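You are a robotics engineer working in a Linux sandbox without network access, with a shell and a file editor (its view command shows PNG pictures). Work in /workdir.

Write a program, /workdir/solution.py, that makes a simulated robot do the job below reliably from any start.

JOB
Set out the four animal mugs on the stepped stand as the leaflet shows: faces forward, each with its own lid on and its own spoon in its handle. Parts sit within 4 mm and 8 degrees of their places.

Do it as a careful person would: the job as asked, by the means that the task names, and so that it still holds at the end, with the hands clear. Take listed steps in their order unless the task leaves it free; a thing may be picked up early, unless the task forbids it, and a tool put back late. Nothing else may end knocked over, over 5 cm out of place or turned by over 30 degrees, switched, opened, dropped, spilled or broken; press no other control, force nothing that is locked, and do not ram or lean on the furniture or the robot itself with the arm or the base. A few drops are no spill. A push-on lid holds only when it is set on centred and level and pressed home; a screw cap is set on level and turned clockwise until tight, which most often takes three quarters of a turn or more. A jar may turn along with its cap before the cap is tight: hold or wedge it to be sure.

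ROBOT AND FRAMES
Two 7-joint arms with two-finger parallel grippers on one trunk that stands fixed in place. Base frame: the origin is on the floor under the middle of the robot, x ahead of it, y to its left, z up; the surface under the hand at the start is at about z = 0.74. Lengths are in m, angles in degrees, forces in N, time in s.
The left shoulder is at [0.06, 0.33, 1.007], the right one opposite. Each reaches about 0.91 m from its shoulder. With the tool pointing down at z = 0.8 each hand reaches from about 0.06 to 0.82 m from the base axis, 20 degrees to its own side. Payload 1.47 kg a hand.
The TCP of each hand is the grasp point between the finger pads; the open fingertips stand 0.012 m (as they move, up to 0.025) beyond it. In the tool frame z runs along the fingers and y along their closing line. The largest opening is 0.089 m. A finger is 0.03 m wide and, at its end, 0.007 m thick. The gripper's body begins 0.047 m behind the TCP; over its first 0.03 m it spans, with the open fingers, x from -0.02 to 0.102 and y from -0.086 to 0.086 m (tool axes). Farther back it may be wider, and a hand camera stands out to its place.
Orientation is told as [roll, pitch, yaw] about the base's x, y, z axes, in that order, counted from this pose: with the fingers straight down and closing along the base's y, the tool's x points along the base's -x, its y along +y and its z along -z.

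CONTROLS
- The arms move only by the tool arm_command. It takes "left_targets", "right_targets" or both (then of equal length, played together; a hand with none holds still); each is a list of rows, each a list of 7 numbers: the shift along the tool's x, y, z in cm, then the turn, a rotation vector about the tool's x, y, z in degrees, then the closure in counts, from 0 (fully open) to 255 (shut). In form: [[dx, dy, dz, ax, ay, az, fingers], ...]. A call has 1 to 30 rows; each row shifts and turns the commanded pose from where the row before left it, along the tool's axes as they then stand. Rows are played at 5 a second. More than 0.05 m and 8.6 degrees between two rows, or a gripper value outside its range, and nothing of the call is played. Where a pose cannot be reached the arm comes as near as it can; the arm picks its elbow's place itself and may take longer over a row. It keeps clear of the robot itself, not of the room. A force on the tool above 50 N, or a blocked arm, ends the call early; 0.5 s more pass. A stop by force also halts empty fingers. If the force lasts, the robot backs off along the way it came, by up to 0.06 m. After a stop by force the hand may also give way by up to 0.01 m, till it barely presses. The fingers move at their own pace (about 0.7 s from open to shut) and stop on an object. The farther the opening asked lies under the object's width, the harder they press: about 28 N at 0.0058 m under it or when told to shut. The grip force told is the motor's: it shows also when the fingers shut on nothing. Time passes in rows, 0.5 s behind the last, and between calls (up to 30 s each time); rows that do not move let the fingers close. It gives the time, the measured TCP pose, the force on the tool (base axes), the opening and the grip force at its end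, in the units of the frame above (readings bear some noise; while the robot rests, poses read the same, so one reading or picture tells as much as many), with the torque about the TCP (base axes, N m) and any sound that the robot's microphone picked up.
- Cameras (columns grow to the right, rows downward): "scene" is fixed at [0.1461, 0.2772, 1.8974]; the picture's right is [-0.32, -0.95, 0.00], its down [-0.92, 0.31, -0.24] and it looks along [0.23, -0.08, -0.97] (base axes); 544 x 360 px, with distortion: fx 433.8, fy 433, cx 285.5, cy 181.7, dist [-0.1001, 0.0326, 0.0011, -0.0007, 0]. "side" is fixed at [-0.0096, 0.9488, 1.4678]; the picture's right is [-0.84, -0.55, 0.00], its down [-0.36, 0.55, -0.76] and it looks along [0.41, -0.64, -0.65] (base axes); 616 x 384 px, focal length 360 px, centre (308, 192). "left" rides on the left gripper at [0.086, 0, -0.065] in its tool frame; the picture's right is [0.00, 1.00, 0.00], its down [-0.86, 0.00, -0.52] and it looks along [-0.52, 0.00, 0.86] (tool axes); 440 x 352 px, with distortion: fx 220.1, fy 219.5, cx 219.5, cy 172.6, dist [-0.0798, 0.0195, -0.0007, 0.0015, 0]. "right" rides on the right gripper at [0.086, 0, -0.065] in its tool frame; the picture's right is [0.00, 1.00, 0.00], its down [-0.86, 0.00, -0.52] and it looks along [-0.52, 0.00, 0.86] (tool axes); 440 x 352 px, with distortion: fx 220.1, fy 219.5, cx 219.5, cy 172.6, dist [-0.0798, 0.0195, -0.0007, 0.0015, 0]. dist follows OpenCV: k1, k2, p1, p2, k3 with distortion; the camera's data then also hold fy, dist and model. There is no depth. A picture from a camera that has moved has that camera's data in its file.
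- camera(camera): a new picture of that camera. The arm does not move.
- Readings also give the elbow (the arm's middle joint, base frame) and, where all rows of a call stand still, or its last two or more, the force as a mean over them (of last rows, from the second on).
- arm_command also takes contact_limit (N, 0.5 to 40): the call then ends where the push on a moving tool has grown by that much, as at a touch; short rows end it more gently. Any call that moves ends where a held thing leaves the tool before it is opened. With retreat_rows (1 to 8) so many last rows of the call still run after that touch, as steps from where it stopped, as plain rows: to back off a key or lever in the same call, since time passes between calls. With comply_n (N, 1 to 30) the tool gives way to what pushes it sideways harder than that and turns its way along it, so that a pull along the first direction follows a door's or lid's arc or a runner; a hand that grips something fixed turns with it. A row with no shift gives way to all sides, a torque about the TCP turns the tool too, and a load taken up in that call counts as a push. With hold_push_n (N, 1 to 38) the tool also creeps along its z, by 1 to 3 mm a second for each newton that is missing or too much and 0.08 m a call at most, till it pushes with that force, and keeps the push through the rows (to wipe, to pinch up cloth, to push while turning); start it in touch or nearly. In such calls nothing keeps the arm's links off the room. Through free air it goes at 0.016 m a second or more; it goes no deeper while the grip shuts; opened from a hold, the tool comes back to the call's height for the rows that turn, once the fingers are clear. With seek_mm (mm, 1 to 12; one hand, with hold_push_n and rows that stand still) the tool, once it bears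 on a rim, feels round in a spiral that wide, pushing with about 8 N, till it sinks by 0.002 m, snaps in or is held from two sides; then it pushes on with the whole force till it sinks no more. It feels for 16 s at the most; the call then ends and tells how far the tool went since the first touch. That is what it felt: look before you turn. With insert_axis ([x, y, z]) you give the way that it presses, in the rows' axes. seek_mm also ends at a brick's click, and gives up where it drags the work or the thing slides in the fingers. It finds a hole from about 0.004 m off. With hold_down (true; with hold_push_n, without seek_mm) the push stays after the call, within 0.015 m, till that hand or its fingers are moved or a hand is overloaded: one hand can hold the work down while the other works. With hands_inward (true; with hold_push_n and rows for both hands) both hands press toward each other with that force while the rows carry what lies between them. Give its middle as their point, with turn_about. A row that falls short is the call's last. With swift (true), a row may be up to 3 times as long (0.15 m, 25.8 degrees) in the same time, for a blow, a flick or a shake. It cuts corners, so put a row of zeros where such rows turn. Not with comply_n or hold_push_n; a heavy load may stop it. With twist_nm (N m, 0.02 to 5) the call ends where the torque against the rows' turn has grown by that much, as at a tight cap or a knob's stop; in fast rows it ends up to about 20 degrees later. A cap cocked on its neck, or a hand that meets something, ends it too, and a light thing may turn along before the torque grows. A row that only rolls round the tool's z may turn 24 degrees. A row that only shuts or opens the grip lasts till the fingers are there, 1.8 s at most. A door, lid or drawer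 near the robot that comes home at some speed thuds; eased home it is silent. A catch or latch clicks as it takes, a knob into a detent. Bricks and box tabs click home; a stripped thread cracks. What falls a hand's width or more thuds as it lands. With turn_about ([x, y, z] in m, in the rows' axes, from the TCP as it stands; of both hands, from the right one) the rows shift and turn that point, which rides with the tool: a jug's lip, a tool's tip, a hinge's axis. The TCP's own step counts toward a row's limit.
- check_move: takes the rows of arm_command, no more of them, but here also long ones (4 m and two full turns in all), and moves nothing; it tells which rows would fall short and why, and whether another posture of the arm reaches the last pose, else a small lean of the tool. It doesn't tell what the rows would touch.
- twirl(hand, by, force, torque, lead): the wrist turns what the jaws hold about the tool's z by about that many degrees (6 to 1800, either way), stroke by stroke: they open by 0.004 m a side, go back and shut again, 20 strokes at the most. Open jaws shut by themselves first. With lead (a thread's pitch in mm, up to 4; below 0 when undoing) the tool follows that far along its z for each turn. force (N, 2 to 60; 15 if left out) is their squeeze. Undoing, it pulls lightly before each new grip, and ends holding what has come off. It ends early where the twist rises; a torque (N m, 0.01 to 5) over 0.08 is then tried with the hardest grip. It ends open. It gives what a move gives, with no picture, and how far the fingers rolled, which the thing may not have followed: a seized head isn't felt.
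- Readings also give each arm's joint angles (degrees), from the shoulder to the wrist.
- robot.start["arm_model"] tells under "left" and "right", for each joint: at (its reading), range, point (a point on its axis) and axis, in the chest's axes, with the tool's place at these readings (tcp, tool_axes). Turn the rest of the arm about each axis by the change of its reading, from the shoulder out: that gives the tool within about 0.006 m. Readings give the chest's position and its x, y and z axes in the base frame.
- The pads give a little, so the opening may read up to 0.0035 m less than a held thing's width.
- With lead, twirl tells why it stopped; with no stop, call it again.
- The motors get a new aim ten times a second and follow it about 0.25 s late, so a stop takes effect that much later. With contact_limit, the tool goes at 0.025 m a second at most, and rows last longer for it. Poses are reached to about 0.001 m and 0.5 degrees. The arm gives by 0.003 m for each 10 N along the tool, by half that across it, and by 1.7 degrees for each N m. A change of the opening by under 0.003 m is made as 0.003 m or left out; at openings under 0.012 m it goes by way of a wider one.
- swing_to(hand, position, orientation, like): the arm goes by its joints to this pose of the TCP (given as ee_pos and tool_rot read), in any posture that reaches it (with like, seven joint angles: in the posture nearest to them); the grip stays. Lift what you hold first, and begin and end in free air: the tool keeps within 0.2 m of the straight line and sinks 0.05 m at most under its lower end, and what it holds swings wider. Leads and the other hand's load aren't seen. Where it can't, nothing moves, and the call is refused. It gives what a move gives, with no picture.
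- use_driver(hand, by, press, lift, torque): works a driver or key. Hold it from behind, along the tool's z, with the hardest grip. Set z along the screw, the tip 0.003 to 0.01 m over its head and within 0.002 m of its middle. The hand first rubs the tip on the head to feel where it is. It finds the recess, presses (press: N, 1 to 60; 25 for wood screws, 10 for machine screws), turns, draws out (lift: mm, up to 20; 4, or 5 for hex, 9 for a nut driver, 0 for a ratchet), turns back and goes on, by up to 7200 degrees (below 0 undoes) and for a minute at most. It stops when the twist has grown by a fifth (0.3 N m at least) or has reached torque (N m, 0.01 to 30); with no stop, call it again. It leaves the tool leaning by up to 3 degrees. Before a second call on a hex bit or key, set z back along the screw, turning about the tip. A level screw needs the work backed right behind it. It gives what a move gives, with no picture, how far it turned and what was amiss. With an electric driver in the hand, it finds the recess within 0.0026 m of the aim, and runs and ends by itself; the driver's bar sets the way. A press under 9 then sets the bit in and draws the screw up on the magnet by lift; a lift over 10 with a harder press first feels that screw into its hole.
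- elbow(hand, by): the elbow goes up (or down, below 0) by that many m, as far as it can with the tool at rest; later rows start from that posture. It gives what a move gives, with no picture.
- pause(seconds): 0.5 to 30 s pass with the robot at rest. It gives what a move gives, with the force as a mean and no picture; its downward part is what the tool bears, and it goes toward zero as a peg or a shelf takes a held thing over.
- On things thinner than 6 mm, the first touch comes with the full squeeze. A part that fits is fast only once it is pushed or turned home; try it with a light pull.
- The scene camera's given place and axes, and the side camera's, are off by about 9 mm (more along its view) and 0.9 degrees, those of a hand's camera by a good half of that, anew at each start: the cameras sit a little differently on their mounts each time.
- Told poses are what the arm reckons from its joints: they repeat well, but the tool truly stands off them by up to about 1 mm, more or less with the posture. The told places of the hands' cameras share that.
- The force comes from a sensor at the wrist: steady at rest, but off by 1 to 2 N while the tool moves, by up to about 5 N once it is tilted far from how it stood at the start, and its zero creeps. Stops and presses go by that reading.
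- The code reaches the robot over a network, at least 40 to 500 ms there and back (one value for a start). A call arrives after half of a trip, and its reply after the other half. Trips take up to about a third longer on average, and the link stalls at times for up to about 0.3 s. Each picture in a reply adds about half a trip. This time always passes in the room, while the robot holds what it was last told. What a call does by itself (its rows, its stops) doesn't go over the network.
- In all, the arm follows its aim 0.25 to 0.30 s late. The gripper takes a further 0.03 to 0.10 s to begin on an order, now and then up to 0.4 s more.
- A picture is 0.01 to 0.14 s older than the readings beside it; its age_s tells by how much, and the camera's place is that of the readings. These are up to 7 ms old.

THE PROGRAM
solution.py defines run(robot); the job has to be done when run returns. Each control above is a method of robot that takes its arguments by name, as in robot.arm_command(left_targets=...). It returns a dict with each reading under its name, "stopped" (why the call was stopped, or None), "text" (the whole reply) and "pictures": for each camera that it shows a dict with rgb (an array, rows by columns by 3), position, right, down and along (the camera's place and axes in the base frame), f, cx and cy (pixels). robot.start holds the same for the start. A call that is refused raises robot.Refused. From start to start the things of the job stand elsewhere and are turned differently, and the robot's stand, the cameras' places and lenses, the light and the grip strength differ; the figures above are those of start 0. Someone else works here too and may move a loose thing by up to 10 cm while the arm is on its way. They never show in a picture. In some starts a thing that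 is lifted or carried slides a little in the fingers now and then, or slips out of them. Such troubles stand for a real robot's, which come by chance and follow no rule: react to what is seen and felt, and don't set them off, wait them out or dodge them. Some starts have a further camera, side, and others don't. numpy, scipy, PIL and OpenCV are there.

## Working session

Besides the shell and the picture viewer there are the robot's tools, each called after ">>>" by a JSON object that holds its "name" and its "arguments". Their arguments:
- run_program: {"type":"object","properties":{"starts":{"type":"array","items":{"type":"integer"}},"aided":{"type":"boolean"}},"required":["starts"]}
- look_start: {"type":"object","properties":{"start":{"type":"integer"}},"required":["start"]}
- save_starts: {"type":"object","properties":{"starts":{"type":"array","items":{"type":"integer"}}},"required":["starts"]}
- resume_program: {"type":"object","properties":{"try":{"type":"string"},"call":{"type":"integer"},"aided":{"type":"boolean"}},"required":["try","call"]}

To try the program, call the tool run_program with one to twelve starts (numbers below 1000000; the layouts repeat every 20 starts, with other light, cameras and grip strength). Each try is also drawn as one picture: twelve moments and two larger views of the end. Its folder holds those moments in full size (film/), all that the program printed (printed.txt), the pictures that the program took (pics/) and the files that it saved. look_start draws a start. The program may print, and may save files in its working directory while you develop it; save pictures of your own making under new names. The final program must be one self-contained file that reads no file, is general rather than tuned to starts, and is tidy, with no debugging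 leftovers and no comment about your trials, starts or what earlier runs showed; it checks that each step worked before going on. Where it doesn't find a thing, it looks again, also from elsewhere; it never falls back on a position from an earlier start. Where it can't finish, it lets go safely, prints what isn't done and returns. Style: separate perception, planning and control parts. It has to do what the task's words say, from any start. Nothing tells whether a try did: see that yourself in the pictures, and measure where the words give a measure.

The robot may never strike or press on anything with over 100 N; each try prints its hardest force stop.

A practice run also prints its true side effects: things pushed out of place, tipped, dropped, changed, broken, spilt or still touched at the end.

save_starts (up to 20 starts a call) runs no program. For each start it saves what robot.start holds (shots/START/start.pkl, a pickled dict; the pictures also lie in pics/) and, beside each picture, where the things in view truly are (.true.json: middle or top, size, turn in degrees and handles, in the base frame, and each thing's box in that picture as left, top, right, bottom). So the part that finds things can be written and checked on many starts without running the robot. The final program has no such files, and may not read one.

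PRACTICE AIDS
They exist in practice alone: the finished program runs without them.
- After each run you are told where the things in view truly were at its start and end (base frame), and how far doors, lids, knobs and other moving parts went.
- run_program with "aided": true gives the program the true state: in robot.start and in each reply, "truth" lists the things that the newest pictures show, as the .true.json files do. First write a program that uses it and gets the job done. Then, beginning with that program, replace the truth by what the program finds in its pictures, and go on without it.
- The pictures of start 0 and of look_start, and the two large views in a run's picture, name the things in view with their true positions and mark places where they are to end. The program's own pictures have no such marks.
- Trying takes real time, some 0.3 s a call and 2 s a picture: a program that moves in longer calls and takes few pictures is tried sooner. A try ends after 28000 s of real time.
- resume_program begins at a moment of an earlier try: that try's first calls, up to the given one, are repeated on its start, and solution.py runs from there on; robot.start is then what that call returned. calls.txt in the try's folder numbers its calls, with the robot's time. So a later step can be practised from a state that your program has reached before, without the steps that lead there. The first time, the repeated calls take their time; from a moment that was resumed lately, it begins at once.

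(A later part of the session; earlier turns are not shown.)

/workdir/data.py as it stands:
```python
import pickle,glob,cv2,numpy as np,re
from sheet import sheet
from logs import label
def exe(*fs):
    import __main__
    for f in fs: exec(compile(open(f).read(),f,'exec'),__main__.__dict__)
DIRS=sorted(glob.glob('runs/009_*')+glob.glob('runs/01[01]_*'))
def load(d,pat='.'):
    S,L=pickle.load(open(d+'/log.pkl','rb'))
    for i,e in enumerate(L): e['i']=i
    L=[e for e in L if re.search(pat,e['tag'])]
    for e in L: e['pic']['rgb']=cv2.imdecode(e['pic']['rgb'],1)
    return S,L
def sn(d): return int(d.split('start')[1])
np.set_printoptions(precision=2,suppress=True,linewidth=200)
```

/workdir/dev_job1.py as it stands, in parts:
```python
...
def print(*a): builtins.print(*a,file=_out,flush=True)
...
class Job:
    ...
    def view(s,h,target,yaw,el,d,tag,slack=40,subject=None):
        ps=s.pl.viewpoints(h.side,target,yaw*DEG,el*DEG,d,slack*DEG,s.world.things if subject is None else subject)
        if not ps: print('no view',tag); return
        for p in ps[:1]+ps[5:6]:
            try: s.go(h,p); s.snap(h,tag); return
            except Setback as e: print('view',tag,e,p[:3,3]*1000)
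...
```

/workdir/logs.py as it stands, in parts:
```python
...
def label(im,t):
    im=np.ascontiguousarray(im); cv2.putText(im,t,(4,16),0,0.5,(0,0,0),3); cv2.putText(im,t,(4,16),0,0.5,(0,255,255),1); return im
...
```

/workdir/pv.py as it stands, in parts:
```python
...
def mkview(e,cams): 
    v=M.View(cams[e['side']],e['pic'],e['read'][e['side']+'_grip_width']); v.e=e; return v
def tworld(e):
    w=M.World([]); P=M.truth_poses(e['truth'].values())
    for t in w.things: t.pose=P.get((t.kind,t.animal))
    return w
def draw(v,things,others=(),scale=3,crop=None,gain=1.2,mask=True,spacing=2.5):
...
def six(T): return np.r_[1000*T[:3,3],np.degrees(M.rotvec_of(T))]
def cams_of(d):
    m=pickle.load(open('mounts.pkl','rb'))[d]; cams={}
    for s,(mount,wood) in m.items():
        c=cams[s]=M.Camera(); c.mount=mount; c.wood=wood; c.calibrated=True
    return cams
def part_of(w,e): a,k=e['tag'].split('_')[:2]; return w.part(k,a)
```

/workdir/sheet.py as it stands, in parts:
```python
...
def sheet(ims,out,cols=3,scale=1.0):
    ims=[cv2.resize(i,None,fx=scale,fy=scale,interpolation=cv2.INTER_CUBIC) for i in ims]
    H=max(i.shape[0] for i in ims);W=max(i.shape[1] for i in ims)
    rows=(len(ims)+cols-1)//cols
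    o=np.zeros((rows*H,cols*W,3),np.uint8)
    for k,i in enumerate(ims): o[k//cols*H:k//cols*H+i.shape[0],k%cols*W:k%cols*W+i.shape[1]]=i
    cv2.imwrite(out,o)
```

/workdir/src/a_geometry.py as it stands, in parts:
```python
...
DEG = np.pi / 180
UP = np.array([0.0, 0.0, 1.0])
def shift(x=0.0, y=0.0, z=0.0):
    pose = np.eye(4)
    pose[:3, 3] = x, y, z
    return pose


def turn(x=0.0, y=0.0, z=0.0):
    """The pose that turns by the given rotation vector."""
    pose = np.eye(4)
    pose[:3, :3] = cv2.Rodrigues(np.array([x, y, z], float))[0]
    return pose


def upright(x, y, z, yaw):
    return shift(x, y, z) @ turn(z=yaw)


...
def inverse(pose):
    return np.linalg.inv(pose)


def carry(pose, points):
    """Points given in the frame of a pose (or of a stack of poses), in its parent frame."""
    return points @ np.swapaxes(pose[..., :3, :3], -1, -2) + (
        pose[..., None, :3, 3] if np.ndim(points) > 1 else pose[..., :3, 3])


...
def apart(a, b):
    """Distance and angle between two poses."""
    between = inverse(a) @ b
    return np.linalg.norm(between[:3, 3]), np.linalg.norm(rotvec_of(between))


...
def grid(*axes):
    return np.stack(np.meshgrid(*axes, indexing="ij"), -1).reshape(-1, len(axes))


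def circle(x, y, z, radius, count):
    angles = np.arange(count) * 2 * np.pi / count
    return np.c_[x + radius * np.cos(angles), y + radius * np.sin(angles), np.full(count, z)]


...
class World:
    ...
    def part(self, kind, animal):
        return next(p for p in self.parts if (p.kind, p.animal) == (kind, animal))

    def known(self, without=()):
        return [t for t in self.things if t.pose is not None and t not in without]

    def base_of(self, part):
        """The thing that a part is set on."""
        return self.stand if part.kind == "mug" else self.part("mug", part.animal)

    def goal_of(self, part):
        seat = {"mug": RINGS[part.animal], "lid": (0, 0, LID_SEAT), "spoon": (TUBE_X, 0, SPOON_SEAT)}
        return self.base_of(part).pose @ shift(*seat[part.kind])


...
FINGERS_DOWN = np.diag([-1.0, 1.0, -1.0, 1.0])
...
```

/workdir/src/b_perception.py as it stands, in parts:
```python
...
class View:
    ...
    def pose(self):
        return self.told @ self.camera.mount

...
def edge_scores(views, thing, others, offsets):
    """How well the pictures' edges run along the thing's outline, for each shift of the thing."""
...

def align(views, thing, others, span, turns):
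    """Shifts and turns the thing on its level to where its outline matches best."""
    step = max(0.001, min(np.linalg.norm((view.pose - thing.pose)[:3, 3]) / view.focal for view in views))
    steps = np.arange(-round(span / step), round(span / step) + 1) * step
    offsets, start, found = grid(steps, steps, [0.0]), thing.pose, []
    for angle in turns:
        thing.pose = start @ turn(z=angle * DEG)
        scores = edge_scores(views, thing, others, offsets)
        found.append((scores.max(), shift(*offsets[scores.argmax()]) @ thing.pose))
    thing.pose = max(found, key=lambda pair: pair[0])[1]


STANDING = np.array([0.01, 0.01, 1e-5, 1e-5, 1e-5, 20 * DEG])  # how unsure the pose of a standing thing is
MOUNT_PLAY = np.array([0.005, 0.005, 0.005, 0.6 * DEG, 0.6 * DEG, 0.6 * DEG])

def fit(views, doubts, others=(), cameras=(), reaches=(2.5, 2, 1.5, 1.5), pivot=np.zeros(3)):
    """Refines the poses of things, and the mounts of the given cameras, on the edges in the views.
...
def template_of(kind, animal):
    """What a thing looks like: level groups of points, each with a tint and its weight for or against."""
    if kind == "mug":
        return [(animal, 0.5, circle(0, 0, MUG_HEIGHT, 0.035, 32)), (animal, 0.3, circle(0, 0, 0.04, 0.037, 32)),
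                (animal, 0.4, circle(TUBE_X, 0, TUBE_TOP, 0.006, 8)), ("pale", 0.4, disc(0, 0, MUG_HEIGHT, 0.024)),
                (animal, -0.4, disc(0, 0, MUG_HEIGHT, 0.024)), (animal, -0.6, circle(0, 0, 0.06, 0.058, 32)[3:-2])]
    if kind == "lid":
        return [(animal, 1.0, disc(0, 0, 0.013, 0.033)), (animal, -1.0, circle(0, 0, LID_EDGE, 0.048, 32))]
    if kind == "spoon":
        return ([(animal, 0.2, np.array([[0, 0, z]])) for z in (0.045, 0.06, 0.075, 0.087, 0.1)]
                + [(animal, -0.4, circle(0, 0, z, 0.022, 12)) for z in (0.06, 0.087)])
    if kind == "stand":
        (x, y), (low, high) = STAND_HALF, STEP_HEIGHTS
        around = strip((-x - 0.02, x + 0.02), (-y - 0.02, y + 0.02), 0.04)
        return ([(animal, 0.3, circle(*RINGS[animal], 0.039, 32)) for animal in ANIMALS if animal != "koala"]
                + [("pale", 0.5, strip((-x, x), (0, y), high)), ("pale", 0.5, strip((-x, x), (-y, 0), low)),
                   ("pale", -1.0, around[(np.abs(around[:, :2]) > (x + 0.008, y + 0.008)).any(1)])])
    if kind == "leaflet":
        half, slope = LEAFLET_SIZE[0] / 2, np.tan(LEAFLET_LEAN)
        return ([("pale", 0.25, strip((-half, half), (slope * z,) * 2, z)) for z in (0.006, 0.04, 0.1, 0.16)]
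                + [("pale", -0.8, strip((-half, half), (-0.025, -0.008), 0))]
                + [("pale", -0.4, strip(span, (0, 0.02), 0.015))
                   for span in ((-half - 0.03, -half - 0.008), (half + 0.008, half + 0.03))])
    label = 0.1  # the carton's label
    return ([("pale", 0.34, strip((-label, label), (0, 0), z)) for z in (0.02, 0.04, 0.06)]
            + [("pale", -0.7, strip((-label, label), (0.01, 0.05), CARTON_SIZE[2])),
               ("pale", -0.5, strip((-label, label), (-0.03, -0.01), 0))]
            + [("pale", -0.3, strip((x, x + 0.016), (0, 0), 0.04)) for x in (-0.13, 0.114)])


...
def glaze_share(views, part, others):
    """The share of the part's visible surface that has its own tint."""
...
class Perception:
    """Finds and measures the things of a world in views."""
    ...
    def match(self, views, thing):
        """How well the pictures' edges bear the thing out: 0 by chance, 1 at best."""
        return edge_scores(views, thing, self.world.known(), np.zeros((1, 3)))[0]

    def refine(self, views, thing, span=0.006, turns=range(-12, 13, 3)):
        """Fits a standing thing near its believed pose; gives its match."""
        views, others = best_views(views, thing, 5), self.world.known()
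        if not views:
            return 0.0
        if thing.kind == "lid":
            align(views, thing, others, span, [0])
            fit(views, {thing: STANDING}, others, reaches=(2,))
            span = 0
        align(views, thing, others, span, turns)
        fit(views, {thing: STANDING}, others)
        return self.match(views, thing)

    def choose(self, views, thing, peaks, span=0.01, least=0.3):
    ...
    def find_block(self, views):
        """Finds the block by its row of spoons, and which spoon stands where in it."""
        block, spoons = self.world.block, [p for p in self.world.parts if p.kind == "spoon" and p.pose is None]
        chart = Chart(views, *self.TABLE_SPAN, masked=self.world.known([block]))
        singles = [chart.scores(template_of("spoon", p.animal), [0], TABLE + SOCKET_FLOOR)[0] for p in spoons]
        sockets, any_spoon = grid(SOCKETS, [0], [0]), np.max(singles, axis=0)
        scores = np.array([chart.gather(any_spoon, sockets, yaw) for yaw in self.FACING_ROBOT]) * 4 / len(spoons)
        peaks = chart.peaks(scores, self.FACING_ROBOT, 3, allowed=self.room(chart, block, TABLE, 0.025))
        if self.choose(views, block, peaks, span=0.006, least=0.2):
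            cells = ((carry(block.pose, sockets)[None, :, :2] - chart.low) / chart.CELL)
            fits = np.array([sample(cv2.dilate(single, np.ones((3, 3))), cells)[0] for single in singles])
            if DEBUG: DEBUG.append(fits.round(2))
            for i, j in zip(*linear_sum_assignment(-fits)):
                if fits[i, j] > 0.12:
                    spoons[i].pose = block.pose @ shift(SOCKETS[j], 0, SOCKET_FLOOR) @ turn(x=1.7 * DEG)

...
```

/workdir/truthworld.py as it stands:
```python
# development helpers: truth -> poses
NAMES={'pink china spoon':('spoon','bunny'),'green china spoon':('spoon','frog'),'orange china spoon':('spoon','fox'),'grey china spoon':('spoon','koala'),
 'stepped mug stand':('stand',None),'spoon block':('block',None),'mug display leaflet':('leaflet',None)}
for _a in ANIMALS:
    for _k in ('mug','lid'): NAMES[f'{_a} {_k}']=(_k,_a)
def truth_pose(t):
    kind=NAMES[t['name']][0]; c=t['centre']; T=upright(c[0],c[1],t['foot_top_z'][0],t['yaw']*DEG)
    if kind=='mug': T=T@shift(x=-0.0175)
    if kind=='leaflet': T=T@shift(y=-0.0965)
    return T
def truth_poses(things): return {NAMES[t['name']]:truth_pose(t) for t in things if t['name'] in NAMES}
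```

View /workdir/v/a.png

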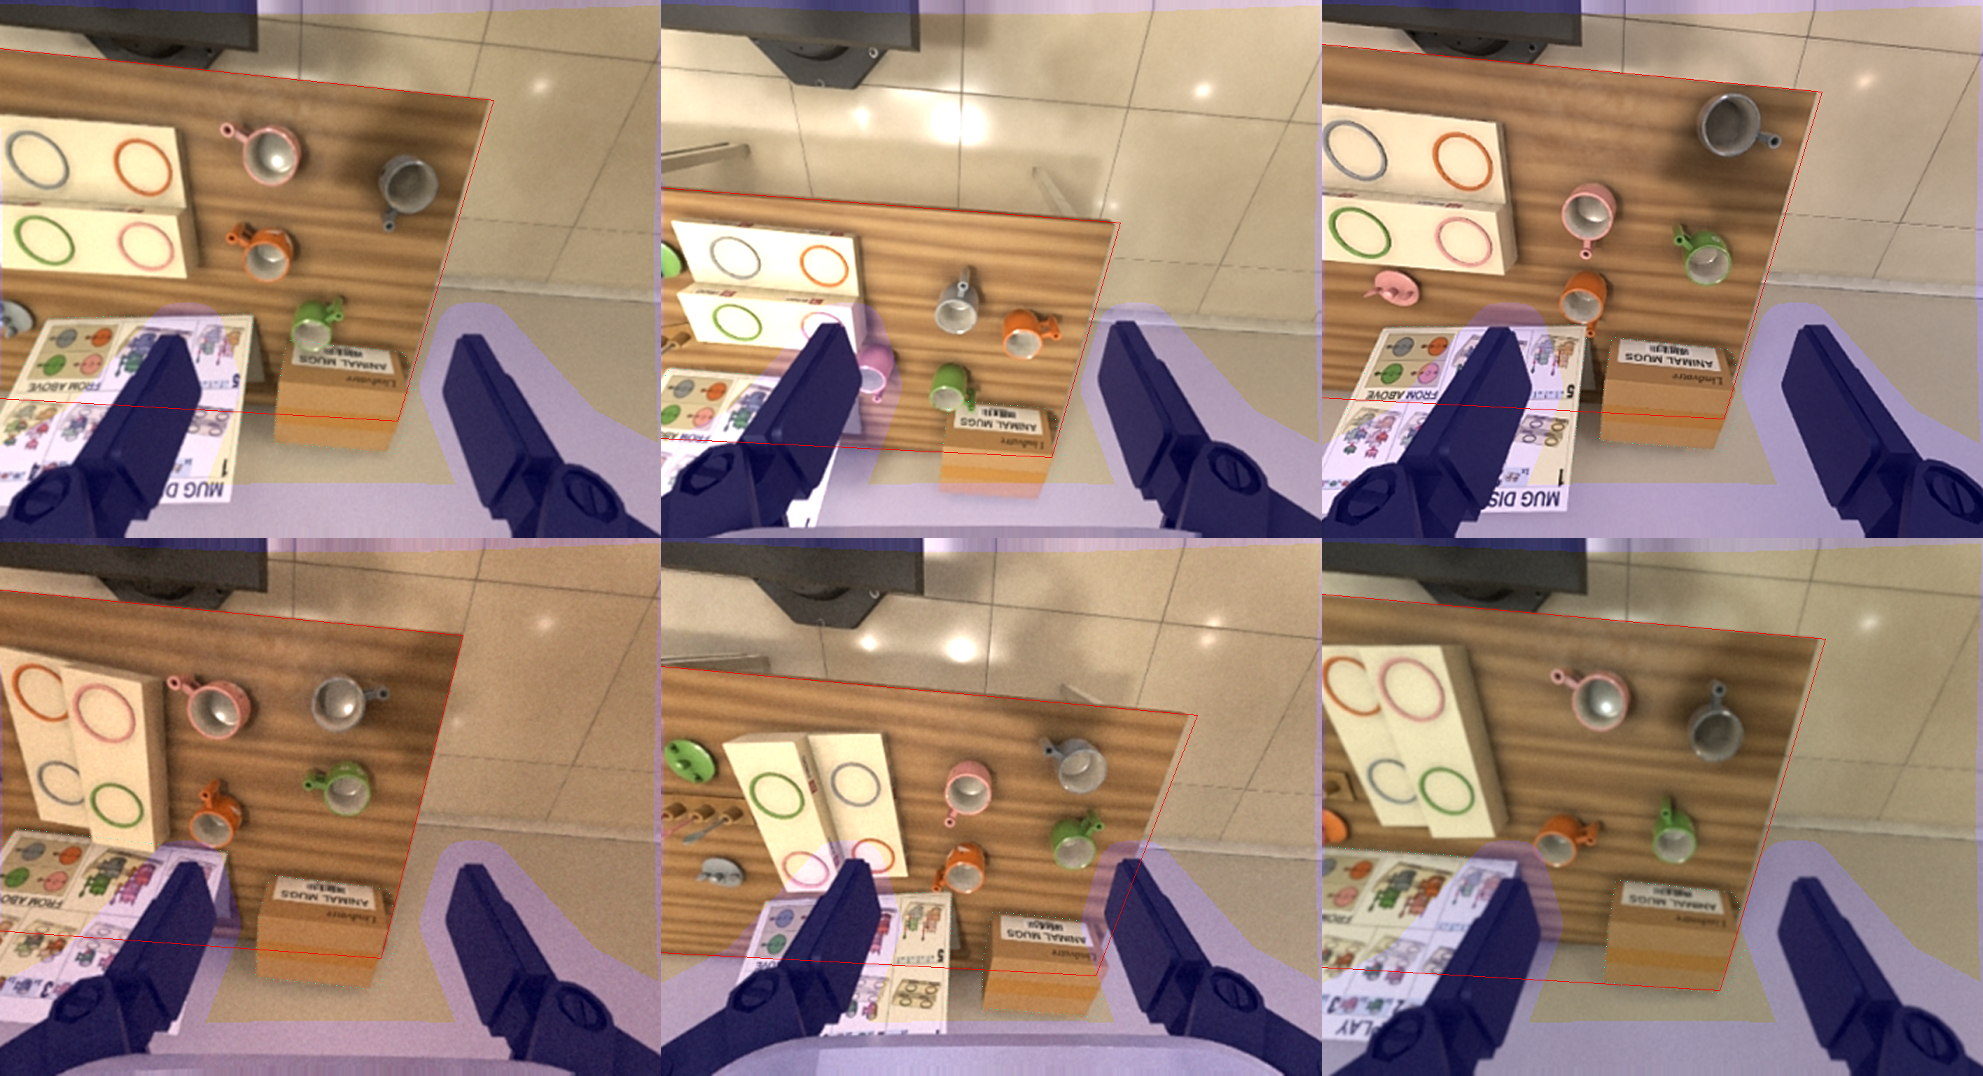

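```bash
cd /workdir && python - <<'E'
p='/workdir/src/b_perception.py'; s=open(p).read()
a=s.index("def align("); b=s.index("STANDING = ")
s=s[:a]+'''def spread(span, step):
    return np.arange(-round(span / step), round(span / step) + 1) * step


def align(views, thing, others, offsets, turns):
    """Shifts the thing by one of the offsets, and turns it by so many degrees, to where it matches best."""
    start, found = thing.pose, []
    for angle in turns:
        thing.pose = start @ turn(z=angle * DEG)
        scores = edge_scores(views, thing, others, offsets)
        found.append((scores.max(), shift(*offsets[scores.argmax()]) @ thing.pose))
    thing.pose = max(found, key=lambda pair: pair[0])[1]


'''+s[b:]
s=s.replace('''        if thing.kind == "lid":
            align(views, thing, others, span, [0])
            fit(views, {thing: STANDING}, others, reaches=(2,))
            span = 0
        align(views, thing, others, span, turns)
        fit(views, {thing: STANDING}, others)
        return self.match(views, thing)
''','''        step = max(0.001, min(apart(view.pose, thing.pose)[0] / view.focal for view in views))
        offsets = grid(spread(span, step), spread(span, step), [0])
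        if thing.kind == "lid":
            align(views, thing, others, offsets, [0])
            fit(views, {thing: STANDING}, others, reaches=(2,))
            offsets = np.zeros((1, 3))
        align(views, thing, others, offsets, turns)
        fit(views, {thing: STANDING}, others)
        return self.match(views, thing)

    def in_hand(self, view, part, tool):
        """Fits a held part, which may have slid between the pads; gives its match."""
        others = self.world.known()
        offsets = grid(spread(0.005, 0.001), spread(0.001, 0.001), spread(0.016, 0.001)) @ tool[:3, :3].T
        align([view], part, others, offsets, range(-9, 10, 3))
        fit([view], {part: HELD}, others, reaches=(5, 4, 3, 2, 1.5), pivot=carry(inverse(part.pose), tool[:3, 3]))
        return self.match([view], part)
''')
s=s.replace("MOUNT_PLAY = ","HELD = np.array([0.002, 0.002, 0.004, 1.5 * DEG, 1.5 * DEG, 5 * DEG])\nMOUNT_PLAY = ")
s=s.replace('''        return ([(animal, 0.2, np.array([[0, 0, z]])) for z in (0.045, 0.06, 0.075, 0.087, 0.1)]
                + [(animal, -0.4, circle(0, 0, z, 0.022, 12)) for z in (0.06, 0.087)])''','''        tint = "pale" if animal == "koala" else animal  # a thin grey stem blurs into the wood behind it
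        return ([(tint, 0.2, np.array([[0, 0, z]])) for z in (0.045, 0.06, 0.075, 0.087, 0.1)]
                + [(tint, -0.4, circle(0, 0, z, 0.022, 12)) for z in (0.06, 0.087)])''')
s=s.replace("np.max(singles, axis=0)\n","np.sqrt(np.max(singles, axis=0).clip(0))\n")
open(p,'w').write(s)
E
cat > t_close.py <<'E'
from pv import *
from multiprocessing import Pool
def tool_of(e):
    r=e['read']; s=e['side']; T=shift(*r[s+'_ee_pos']); T[:3,:3]=Rotation.from_euler('xyz',r[s+'_tool_rot'],degrees=True).as_matrix(); return T@FINGERS_DOWN
def one(d):
    S,L=load(d,'_(pre|at|hover|after|moved|lost|study)'); cams=cams_of(d); R=[]; rng=np.random.default_rng(sn(d)); G=None
    for e in L:
        v=mkview(e,cams); w=tworld(e); p=part_of(w,e); pc=Perception(w); T=p.pose; tag=e['tag'].split('_')[2]; tool=tool_of(e)
        if tag=='at': G=inverse(T)@tool
        if tag=='hover':
            p.pose=tool@inverse(G); nominal=p.pose
            m=pc.in_hand(v,p,tool); tl=e['truth'][[n for n,k in NAMES.items() if k==(p.kind,p.animal)][0]]['tilt']
            R.append((p.kind,'hover',sn(d),e['i'],m,glaze_share([v],p,w.known()),*six(inverse(T)@p.pose),tl,*six(inverse(nominal)@p.pose)))
            if p.kind=='mug': continue
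            held=p; p=w.base_of(held); T=p.pose; tag='under '+held.kind
        p.pose=T@upright(*rng.normal(0,0.0015,2),0,rng.normal(0,2*DEG))
        if p.kind=='spoon' and T[2,3]<0.755: p.pose=p.pose@shift(z=.055)@turn(x=1.7*DEG)@shift(z=-.055)
        if p.kind=='lid' and T[2,3]>0.76: p.pose[2,3]=w.goal_of(p)[2,3]
        m=pc.refine([v],p,turns=[0] if p.kind=='spoon' else range(-12,13,3)); g=glaze_share([v],p,w.known())
        R.append((p.kind,tag,sn(d),e['i'],m,g,*six(inverse(T)@p.pose),0,*[0]*6))
        if tag=='pre':
            a=rng.uniform(0,6.28); p.pose=shift(*(rng.uniform(.015,.09)*np.array([np.cos(a),np.sin(a)])))@T
            m=pc.refine([v],p,turns=[0] if p.kind=='spoon' else range(-12,13,3)); R.append((p.kind,'wrong',sn(d),e['i'],m,glaze_share([v],p,w.known()),*[0]*13))
    return R
if __name__=='__main__':
    cv2.setNumThreads(1)
    with Pool(2) as p: R=sum(p.map(one,DIRS,1),[])
    pickle.dump(R,open('close.pkl','wb'))
    for k in sorted({r[:2] for r in R}):
        A=np.array([r[2:] for r in R if r[:2]==k]); print(k,len(A),'match',np.percentile(A[:,2],[0,5,50,100]),'glaze',np.percentile(A[:,3],[0,5,50,100]))
        if k[1]!='wrong': print('     mean',A[:,4:10].mean(0),'sd',A[:,4:10].std(0),'max',np.abs(A[:,4:10]).max(0),'worst',A[np.argsort(-np.abs(A[:,4:10]).max(1))[:3],:2].astype(int).tolist())
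E
export OMP_NUM_THREADS=1 OPENBLAS_NUM_THREADS=1; time python t_close.py
```

```text
('lid', 'after') 68 match [0.37 0.4  0.47 0.6 ] glaze [0.69 0.73 0.95 0.99]
     mean [ 0.05  0.09 -0.   -0.   -0.    0.27] sd [0.65 0.48 0.   0.   0.   1.29] max [1.3  1.67 0.   0.   0.   4.53] worst [[104, 46], [102, 39], [111, 40]]
('lid', 'at') 68 match [0.55 0.57 0.65 0.71] glaze [0.49 0.52 0.91 0.98]
     mean [ 0.04 -0.08  0.   -0.   -0.    0.35] sd [0.52 0.57 0.   0.   0.   0.84] max [1.29 1.26 0.   0.   0.   2.28] worst [[106, 36], [0, 51], [102, 36]]
('lid', 'hover') 68 match [0.46 0.5  0.58 0.64] glaze [0.49 0.59 0.88 0.97]
     mean [ 0.1  -0.1   0.22 -0.05  0.13  0.22] sd [0.64 0.47 0.42 0.36 0.74 0.54] max [1.76 1.06 1.22 1.47 1.67 1.45] worst [[5, 43], [104, 44], [15, 36]]
('lid', 'pre') 68 match [0.49 0.51 0.59 0.69] glaze [0.7  0.73 0.95 0.98]
     mean [ 0.05 -0.08  0.   -0.    0.    0.13] sd [0.56 0.59 0.   0.   0.   1.28] max [1.4  1.27 0.   0.   0.   6.92] worst [[15, 34], [12, 35], [108, 36]]
('lid', 'study') 129 match [0.   0.48 0.56 0.64] glaze [0.37 0.63 0.93 0.98]
     mean [-0.05 -0.02 -0.   -0.   -0.   -0.19] sd [0.73 0.66 0.   0.   0.   1.53] max [ 5.35  2.78  0.    0.    0.   15.77] worst [[12, 41], [15, 33], [103, 42]]
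('lid', 'wrong') 68 match [-0.02 -0.01  0.05  0.22] glaze [0.   0.   0.19 0.85]
('mug', 'after') 68 match [0.48 0.51 0.61 0.71] glaze [0.27 0.32 0.74 0.94]
     mean [ 0.14  0.02 -0.   -0.   -0.   -0.03] sd [0.44 0.49 0.   0.   0.   0.3 ] max [1.26 1.23 0.   0.   0.   0.6 ] worst [[107, 28], [15, 28], [107, 24]]
('mug', 'at') 71 match [0.44 0.54 0.64 0.75] glaze [0.36 0.43 0.79 0.93]
     mean [-0.05 -0.15 -0.   -0.    0.   -0.01] sd [0.5  0.53 0.   0.   0.   0.38] max [1.16 1.3  0.01 0.   0.   1.04] worst [[103, 23], [106, 30], [12, 22]]
('mug', 'hover') 68 match [0.45 0.51 0.59 0.69] glaze [0.37 0.44 0.82 0.92]
     mean [-0.24  0.02  0.12  0.05  0.21 -0.11] sd [0.63 0.7  0.7  0.43 0.48 0.64] max [1.91 3.67 3.2  1.97 2.81 3.72] worst [[0, 44], [113, 22], [103, 19]]
('mug', 'lost') 1 match [0.66 0.66 0.66 0.66] glaze [0.89 0.89 0.89 0.89]
     mean [ 0.34 -0.21 -0.   -0.   -0.    0.41] sd [0. 0. 0. 0. 0. 0.] max [0.34 0.21 0.   0.   0.   0.41] worst [[113, 19]]
('mug', 'moved') 2 match [0.62 0.62 0.65 0.67] glaze [0.77 0.78 0.83 0.89]
     mean [-0.53  0.34 -0.    0.   -0.    0.09] sd [0.02 0.17 0.   0.   0.   0.05] max [0.56 0.51 0.   0.   0.   0.14] worst [[109, 19], [0, 33]]
('mug', 'pre') 73 match [0.53 0.57 0.65 0.77] glaze [0.48 0.52 0.77 0.94]
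     mean [ 0.04 -0.07 -0.   -0.   -0.   -0.01] sd [0.52 0.53 0.   0.   0.   0.32] max [1.2  1.17 0.   0.   0.   0.68] worst [[0, 17], [103, 22], [12, 17]]
('mug', 'under lid') 68 match [0.46 0.52 0.59 0.73] glaze [0.1  0.23 0.69 0.89]
     mean [ 0.06  0.06 -0.   -0.   -0.    0.58] sd [0.52 0.49 0.   0.   0.   3.63] max [ 1.29  1.37  0.    0.    0.   14.09] worst [[109, 47], [15, 56], [104, 44]]
('mug', 'under spoon') 68 match [0.19 0.28 0.5  0.68] glaze [0.1  0.19 0.56 0.84]
     mean [ 0.12  0.68  0.   -0.   -0.   -0.63] sd [0.81 5.08 0.   0.   0.   4.75] max [ 3.19 23.28  0.    0.    0.   21.12] worst [[103, 87], [101, 86], [111, 86]]
('mug', 'wrong') 73 match [-0.04 -0.01  0.06  0.33] glaze [0.   0.02 0.12 0.53]
('spoon', 'after') 68 match [0.14 0.18 0.29 0.51] glaze [0.1  0.24 0.62 0.94]
     mean [ 0.23 -0.23 -0.    0.   -0.   -1.77] sd [2.41 0.99 0.   0.   0.   4.96] max [ 7.89  5.74  0.    0.    0.   14.68] worst [[103, 83], [101, 68], [118, 82]]
('spoon', 'at') 68 match [0.28 0.35 0.46 0.63] glaze [0.13 0.16 0.53 0.84]
     mean [1.14 1.63 0.03 1.7  0.   0.01] sd [2.82 0.78 0.01 0.   0.08 4.38] max [ 7.2   3.09  0.05  1.7   0.25 10.49] worst [[10, 62], [101, 84], [109, 80]]
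('spoon', 'hover') 68 match [0.2  0.33 0.47 0.65] glaze [0.18 0.25 0.53 0.78]
     mean [ 1.67 -0.44 -4.04 -0.29  0.36 -0.62] sd [2.97 0.88 3.49 0.51 0.61 5.57] max [ 7.99  2.74 11.93  1.89  1.92 10.37] worst [[113, 68], [118, 86], [15, 77]]
('spoon', 'pre') 68 match [0.16 0.2  0.3  0.47] glaze [0.11 0.19 0.5  0.87]
     mean [ 0.26  1.48  0.04  1.7   0.02 -0.9 ] sd [2.1  1.03 0.01 0.   0.09 5.06] max [ 5.12  3.59  0.06  1.7   0.21 17.04] worst [[104, 69], [0, 91], [118, 62]]
('spoon', 'study') 17 match [0.48 0.48 0.53 0.58] glaze [0.88 0.89 0.9  0.93]
     mean [-0.69 -1.6  -0.02  1.7  -0.03  3.57] sd [0.81 0.96 0.04 0.   0.06 1.62] max [2.5  3.46 0.12 1.7  0.16 6.9 ] worst [[103, 62], [10, 60], [118, 61]]
('spoon', 'wrong') 68 match [-0.    0.01  0.12  0.35] glaze [0.01 0.01 0.02 0.58]
real	1m14.771s
user	2m17.168s
sys	0m2.993s
```

```bash
cd /workdir && cat > t_v2.py <<'E'
from pv import *
ims=[]
for a in sys.argv[1:]:
    s,i=map(int,a.split(':')); d=[d for d in DIRS if sn(d)==s][0]; S,L=load(d); e=L[i]; v=mkview(e,cams_of(d)); w=tworld(e); p=part_of(w,e)
    ims.append(label(draw(v,[p,w.part('mug',p.animal),w.part('lid',p.animal)],w.known(),3,(p.pose[:3,3]+0.03*UP,80),gain=1.4,spacing=4),a+e['tag']))
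sheet(ims,'v/a.png',4)
E
python t_v2.py 103:87 101:86 111:86 113:68 118:86 15:77 103:83 101:68 118:82 109:47 15:56 104:44
```

```text
(no output)
```

View /workdir/v/a.png

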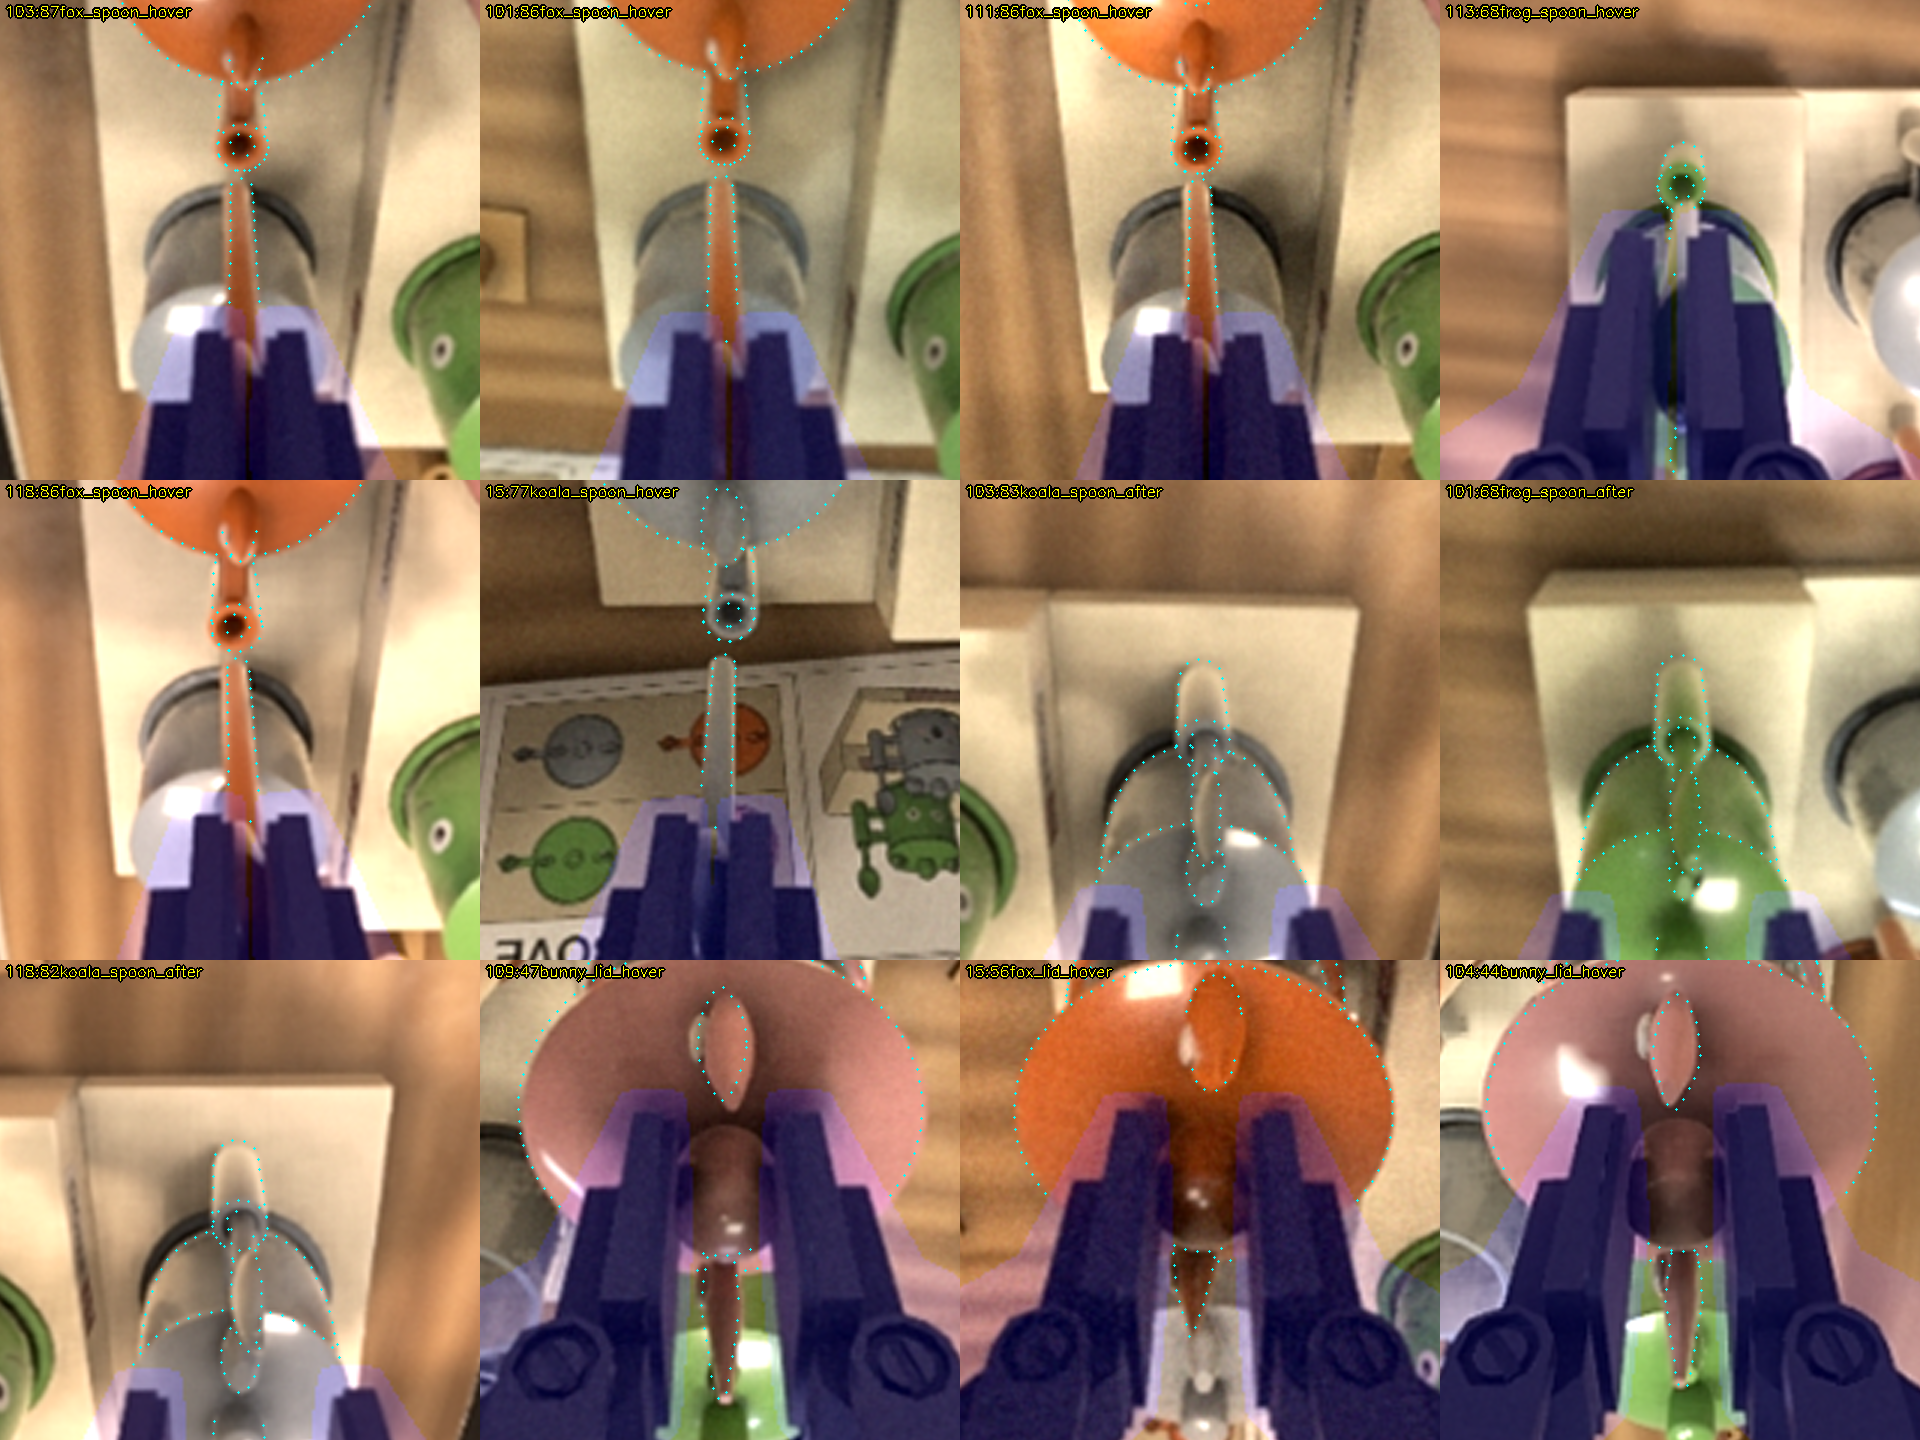

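```bash
cd /workdir && ls runs/011_start113 | head -20; ls runs/011_start113/pics | head -5; head -c 600 runs/011_start113/calls.txt; grep -n -i "spoon" -A9 runs/011_start113/dev.txt | head -40; grep -h STOP runs/011*/dev.txt | cut -d' ' -f4- | sed 's/[0-9.]\+/N/g' | sort | uniq -c | sort -rn | head; du -sh runs; df -h . | tail -1
```

```text
calls.txt
dev.txt
film
film.png
log.pkl
pics
printed.txt
solution.py
000_left.json
000_left.png
000_right.json
000_right.png
000_scene.json
1 2.9 s swing_to
2 4.8 s swing_to
3 5.9 s pause
4 8.3 s swing_to
5 9.4 s pause
6 9.5 s camera
7 12.3 s swing_to
8 13.4 s pause
9 13.5 s camera
10 15.9 s swing_to
11 17.0 s pause
12 17.2 s camera
13 18.9 s swing_to
14 20.1 s pause
15 20.2 s camera
16 22.5 s swing_to
17 23.6 s pause
18 23.8 s camera
19 26.5 s swing_to
20 27.6 s pause
21 27.7 s camera
22 30.2 s swing_to
23 31.3 s pause
24 31.5 s camera
25 34.3 s swing_to
26 35.4 s pause
27 35.5 s camera
28 37.8 s swing_to
29 39.8 s swing_to
30 41.0 s pause
31 43.1 s swing_to
32 45.8 s swing_to
33 46.9 s pause
34 47.0 s camera
35 53.6 s swing_to
370:frog_spoon left [  0.  24. 180.] 3.1
71-  shut n279 t390.8 w0.0064 F[ 0.5 -0.8  0.8] tilt1 inhand[-38.9   0.9  99.1]
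72-  lift n281 t392.5 w0.0064 F[ 0.2 -0.6  0.5] tilt1 inhand[-38.5   0.7  96.3]
73-  hover n287 t402.2 w0.0064 F[ 0.3 -0.6  0.8] tilt1 inhand[-38.    1.2  96.9] err[-0.9 -0.9 81. ] yaw0
74-  over n289 t403.7 w0.0064 F[ 0.5 -0.5  0.7] tilt1 inhand[-38.3   0.5  96.5] err[-0.9 -0.9 60. ] yaw0
75-  down True -2.6 n292 t410.4 w0.0064 F[ 0.  -0.4  1.9] tilt1 inhand[-38.3   0.9  96.8] err[-0.9 -0.9 -0. ] yaw0
76-  open n293 t411.7 w0.0281 F[ 0.1 -0.5  1. ] tilt0 inhand[-37.1   2.   96.9] err[-0. -2. -0.] yaw0
77-  after n296 t414.1 w0.0281 F[ 0.1 -0.4  1. ] tilt0 inhand[-60.8   2.1 151.9] err[-0. -2. -0.] yaw0
78:bunny_spoon right [ 0. -6.  0.] 1.2
79-  shut n308 t432.5 w0.0069 F[ 0.2 -0.3 -0.2] tilt0 inhand[  9.8  -0.1 107.3]
80-  lift n310 t434.2 w0.0064 F[-0.1 -0.2 -0.7] tilt1 inhand[  9.5   0.2 107.4]
81-  hover n315 t440.5 w0.0064 F[-0.1 -0.2 -0.5] tilt1 inhand[  9.5   0.  103.8] err[ 0.2 -0.8 82. ] yaw0
82-  over n317 t442.0 w0.0064 F[ 0.1 -0.1 -0.6] tilt1 inhand[  9.7  -0.2 103.1] err[ 0.2 -0.8 61. ] yaw0
83-  down True -4.0 n320 t448.8 w0.0064 F[ 0.1 -0.1  1.3] tilt1 inhand[  9.   -0.2 103.2] err[ 1.3  0.1 -0. ] yaw0
84-  open n321 t450.0 w0.0281 F[ 0.  -0.2 -0.1] tilt0 inhand[  8.7  -0.8 102.2] err[ 1.2 -0.9 -0. ] yaw0
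85-  after n324 t452.4 w0.0281 F[-0.2 -0.3 -0.1] tilt0 inhand[ 14.7  -0.5 162.7] err[ 1.2 -0.9 -0. ] yaw0
86:koala_spoon left [ 0. -6.  0.] 1.2
87-  shut n335 t472.0 w0.0064 F[ 0.4 -0.4  1.1] tilt1 inhand[  9.7   0.3 107.3]
88-  lift n337 t473.7 w0.0064 F[ 0.3 -0.3  0.7] tilt1 inhand[ 10.6  -0.2 107.4]
89-  hover n342 t483.2 w0.0064 F[ 0.2 -0.4  0.9] tilt1 inhand[ 10.8  -0.9 107.2] err[-0.8 -0.7 78. ] yaw0
90-  over n344 t484.7 w0.0064 F[ 0.7 -0.5  0.5] tilt1 inhand[ 10.   -0.9 107.1] err[ 0.2 -0.8 57. ] yaw0
91-  down True 0.1 n347 t491.0 w0.0064 F[ 0.  -0.3  2. ] tilt1 inhand[ 10.3  -0.8 107.2] err[ 0.2 -0.8  0. ] yaw0
92-  open n348 t492.3 w0.0281 F[ 0.2 -0.3  1. ] tilt0 inhand[ 10.1  -1.  106.8] err[ 0.2 -0.8  0. ] yaw0
93-  after n351 t494.7 w0.0281 F[ 0.  -0.4  1.2] tilt0 inhand[ 16.2  -1.3 167.2] err[ 0.2 -0.8  0. ] yaw0
94:fox_spoon right [0. 0. 0.] 0.8
95-  shut n363 t514.1 w0.0069 F[-0.2 -0.1 -0.1] tilt0 inhand[ -0.5  -0.2 107.8]
96-  lift n365 t515.8 w0.0064 F[-0.2 -0.1 -0.4] tilt1 inhand[ -0.4  -0.1 107.8]
97-  hover n370 t522.1 w0.0064 F[-0.1 -0.1 -0.3] tilt1 inhand[ -0.5   0.1 107.7] err[ 0.2 -0.  78. ] yaw0
98-  over n372 t523.6 w0.0064 F[-0.   0.2 -0.6] tilt1 inhand[ -0.4  -0.  108.2] err[ 0.2 -0.  56. ] yaw0
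99-  down True 0.0 n375 t529.9 w0.0064 F[-0.2 -0.1  1.2] tilt1 inhand[ -0.3  -0.3 107.7] err[ 1.2 -0.1  0. ] yaw0
100-  open n376 t531.1 w0.0281 F[-0.  0. -0.] tilt0 inhand[ -0.5  -1.1 107.3] err[ 1.1 -1.1  0. ] yaw0
101-  after n379 t533.7 w0.0281 F[-0.1 -0.  -0.1] tilt0 inhand[ -1.1  -1.1 167.7] err[ 1.1 -1.1  0. ] yaw0
      1 stopped in row N (left hand): the held thing left the tool; the commanded pose is now the measured one
882M	runs
/dev/vda        252G  2.4G   79G   3% /
```

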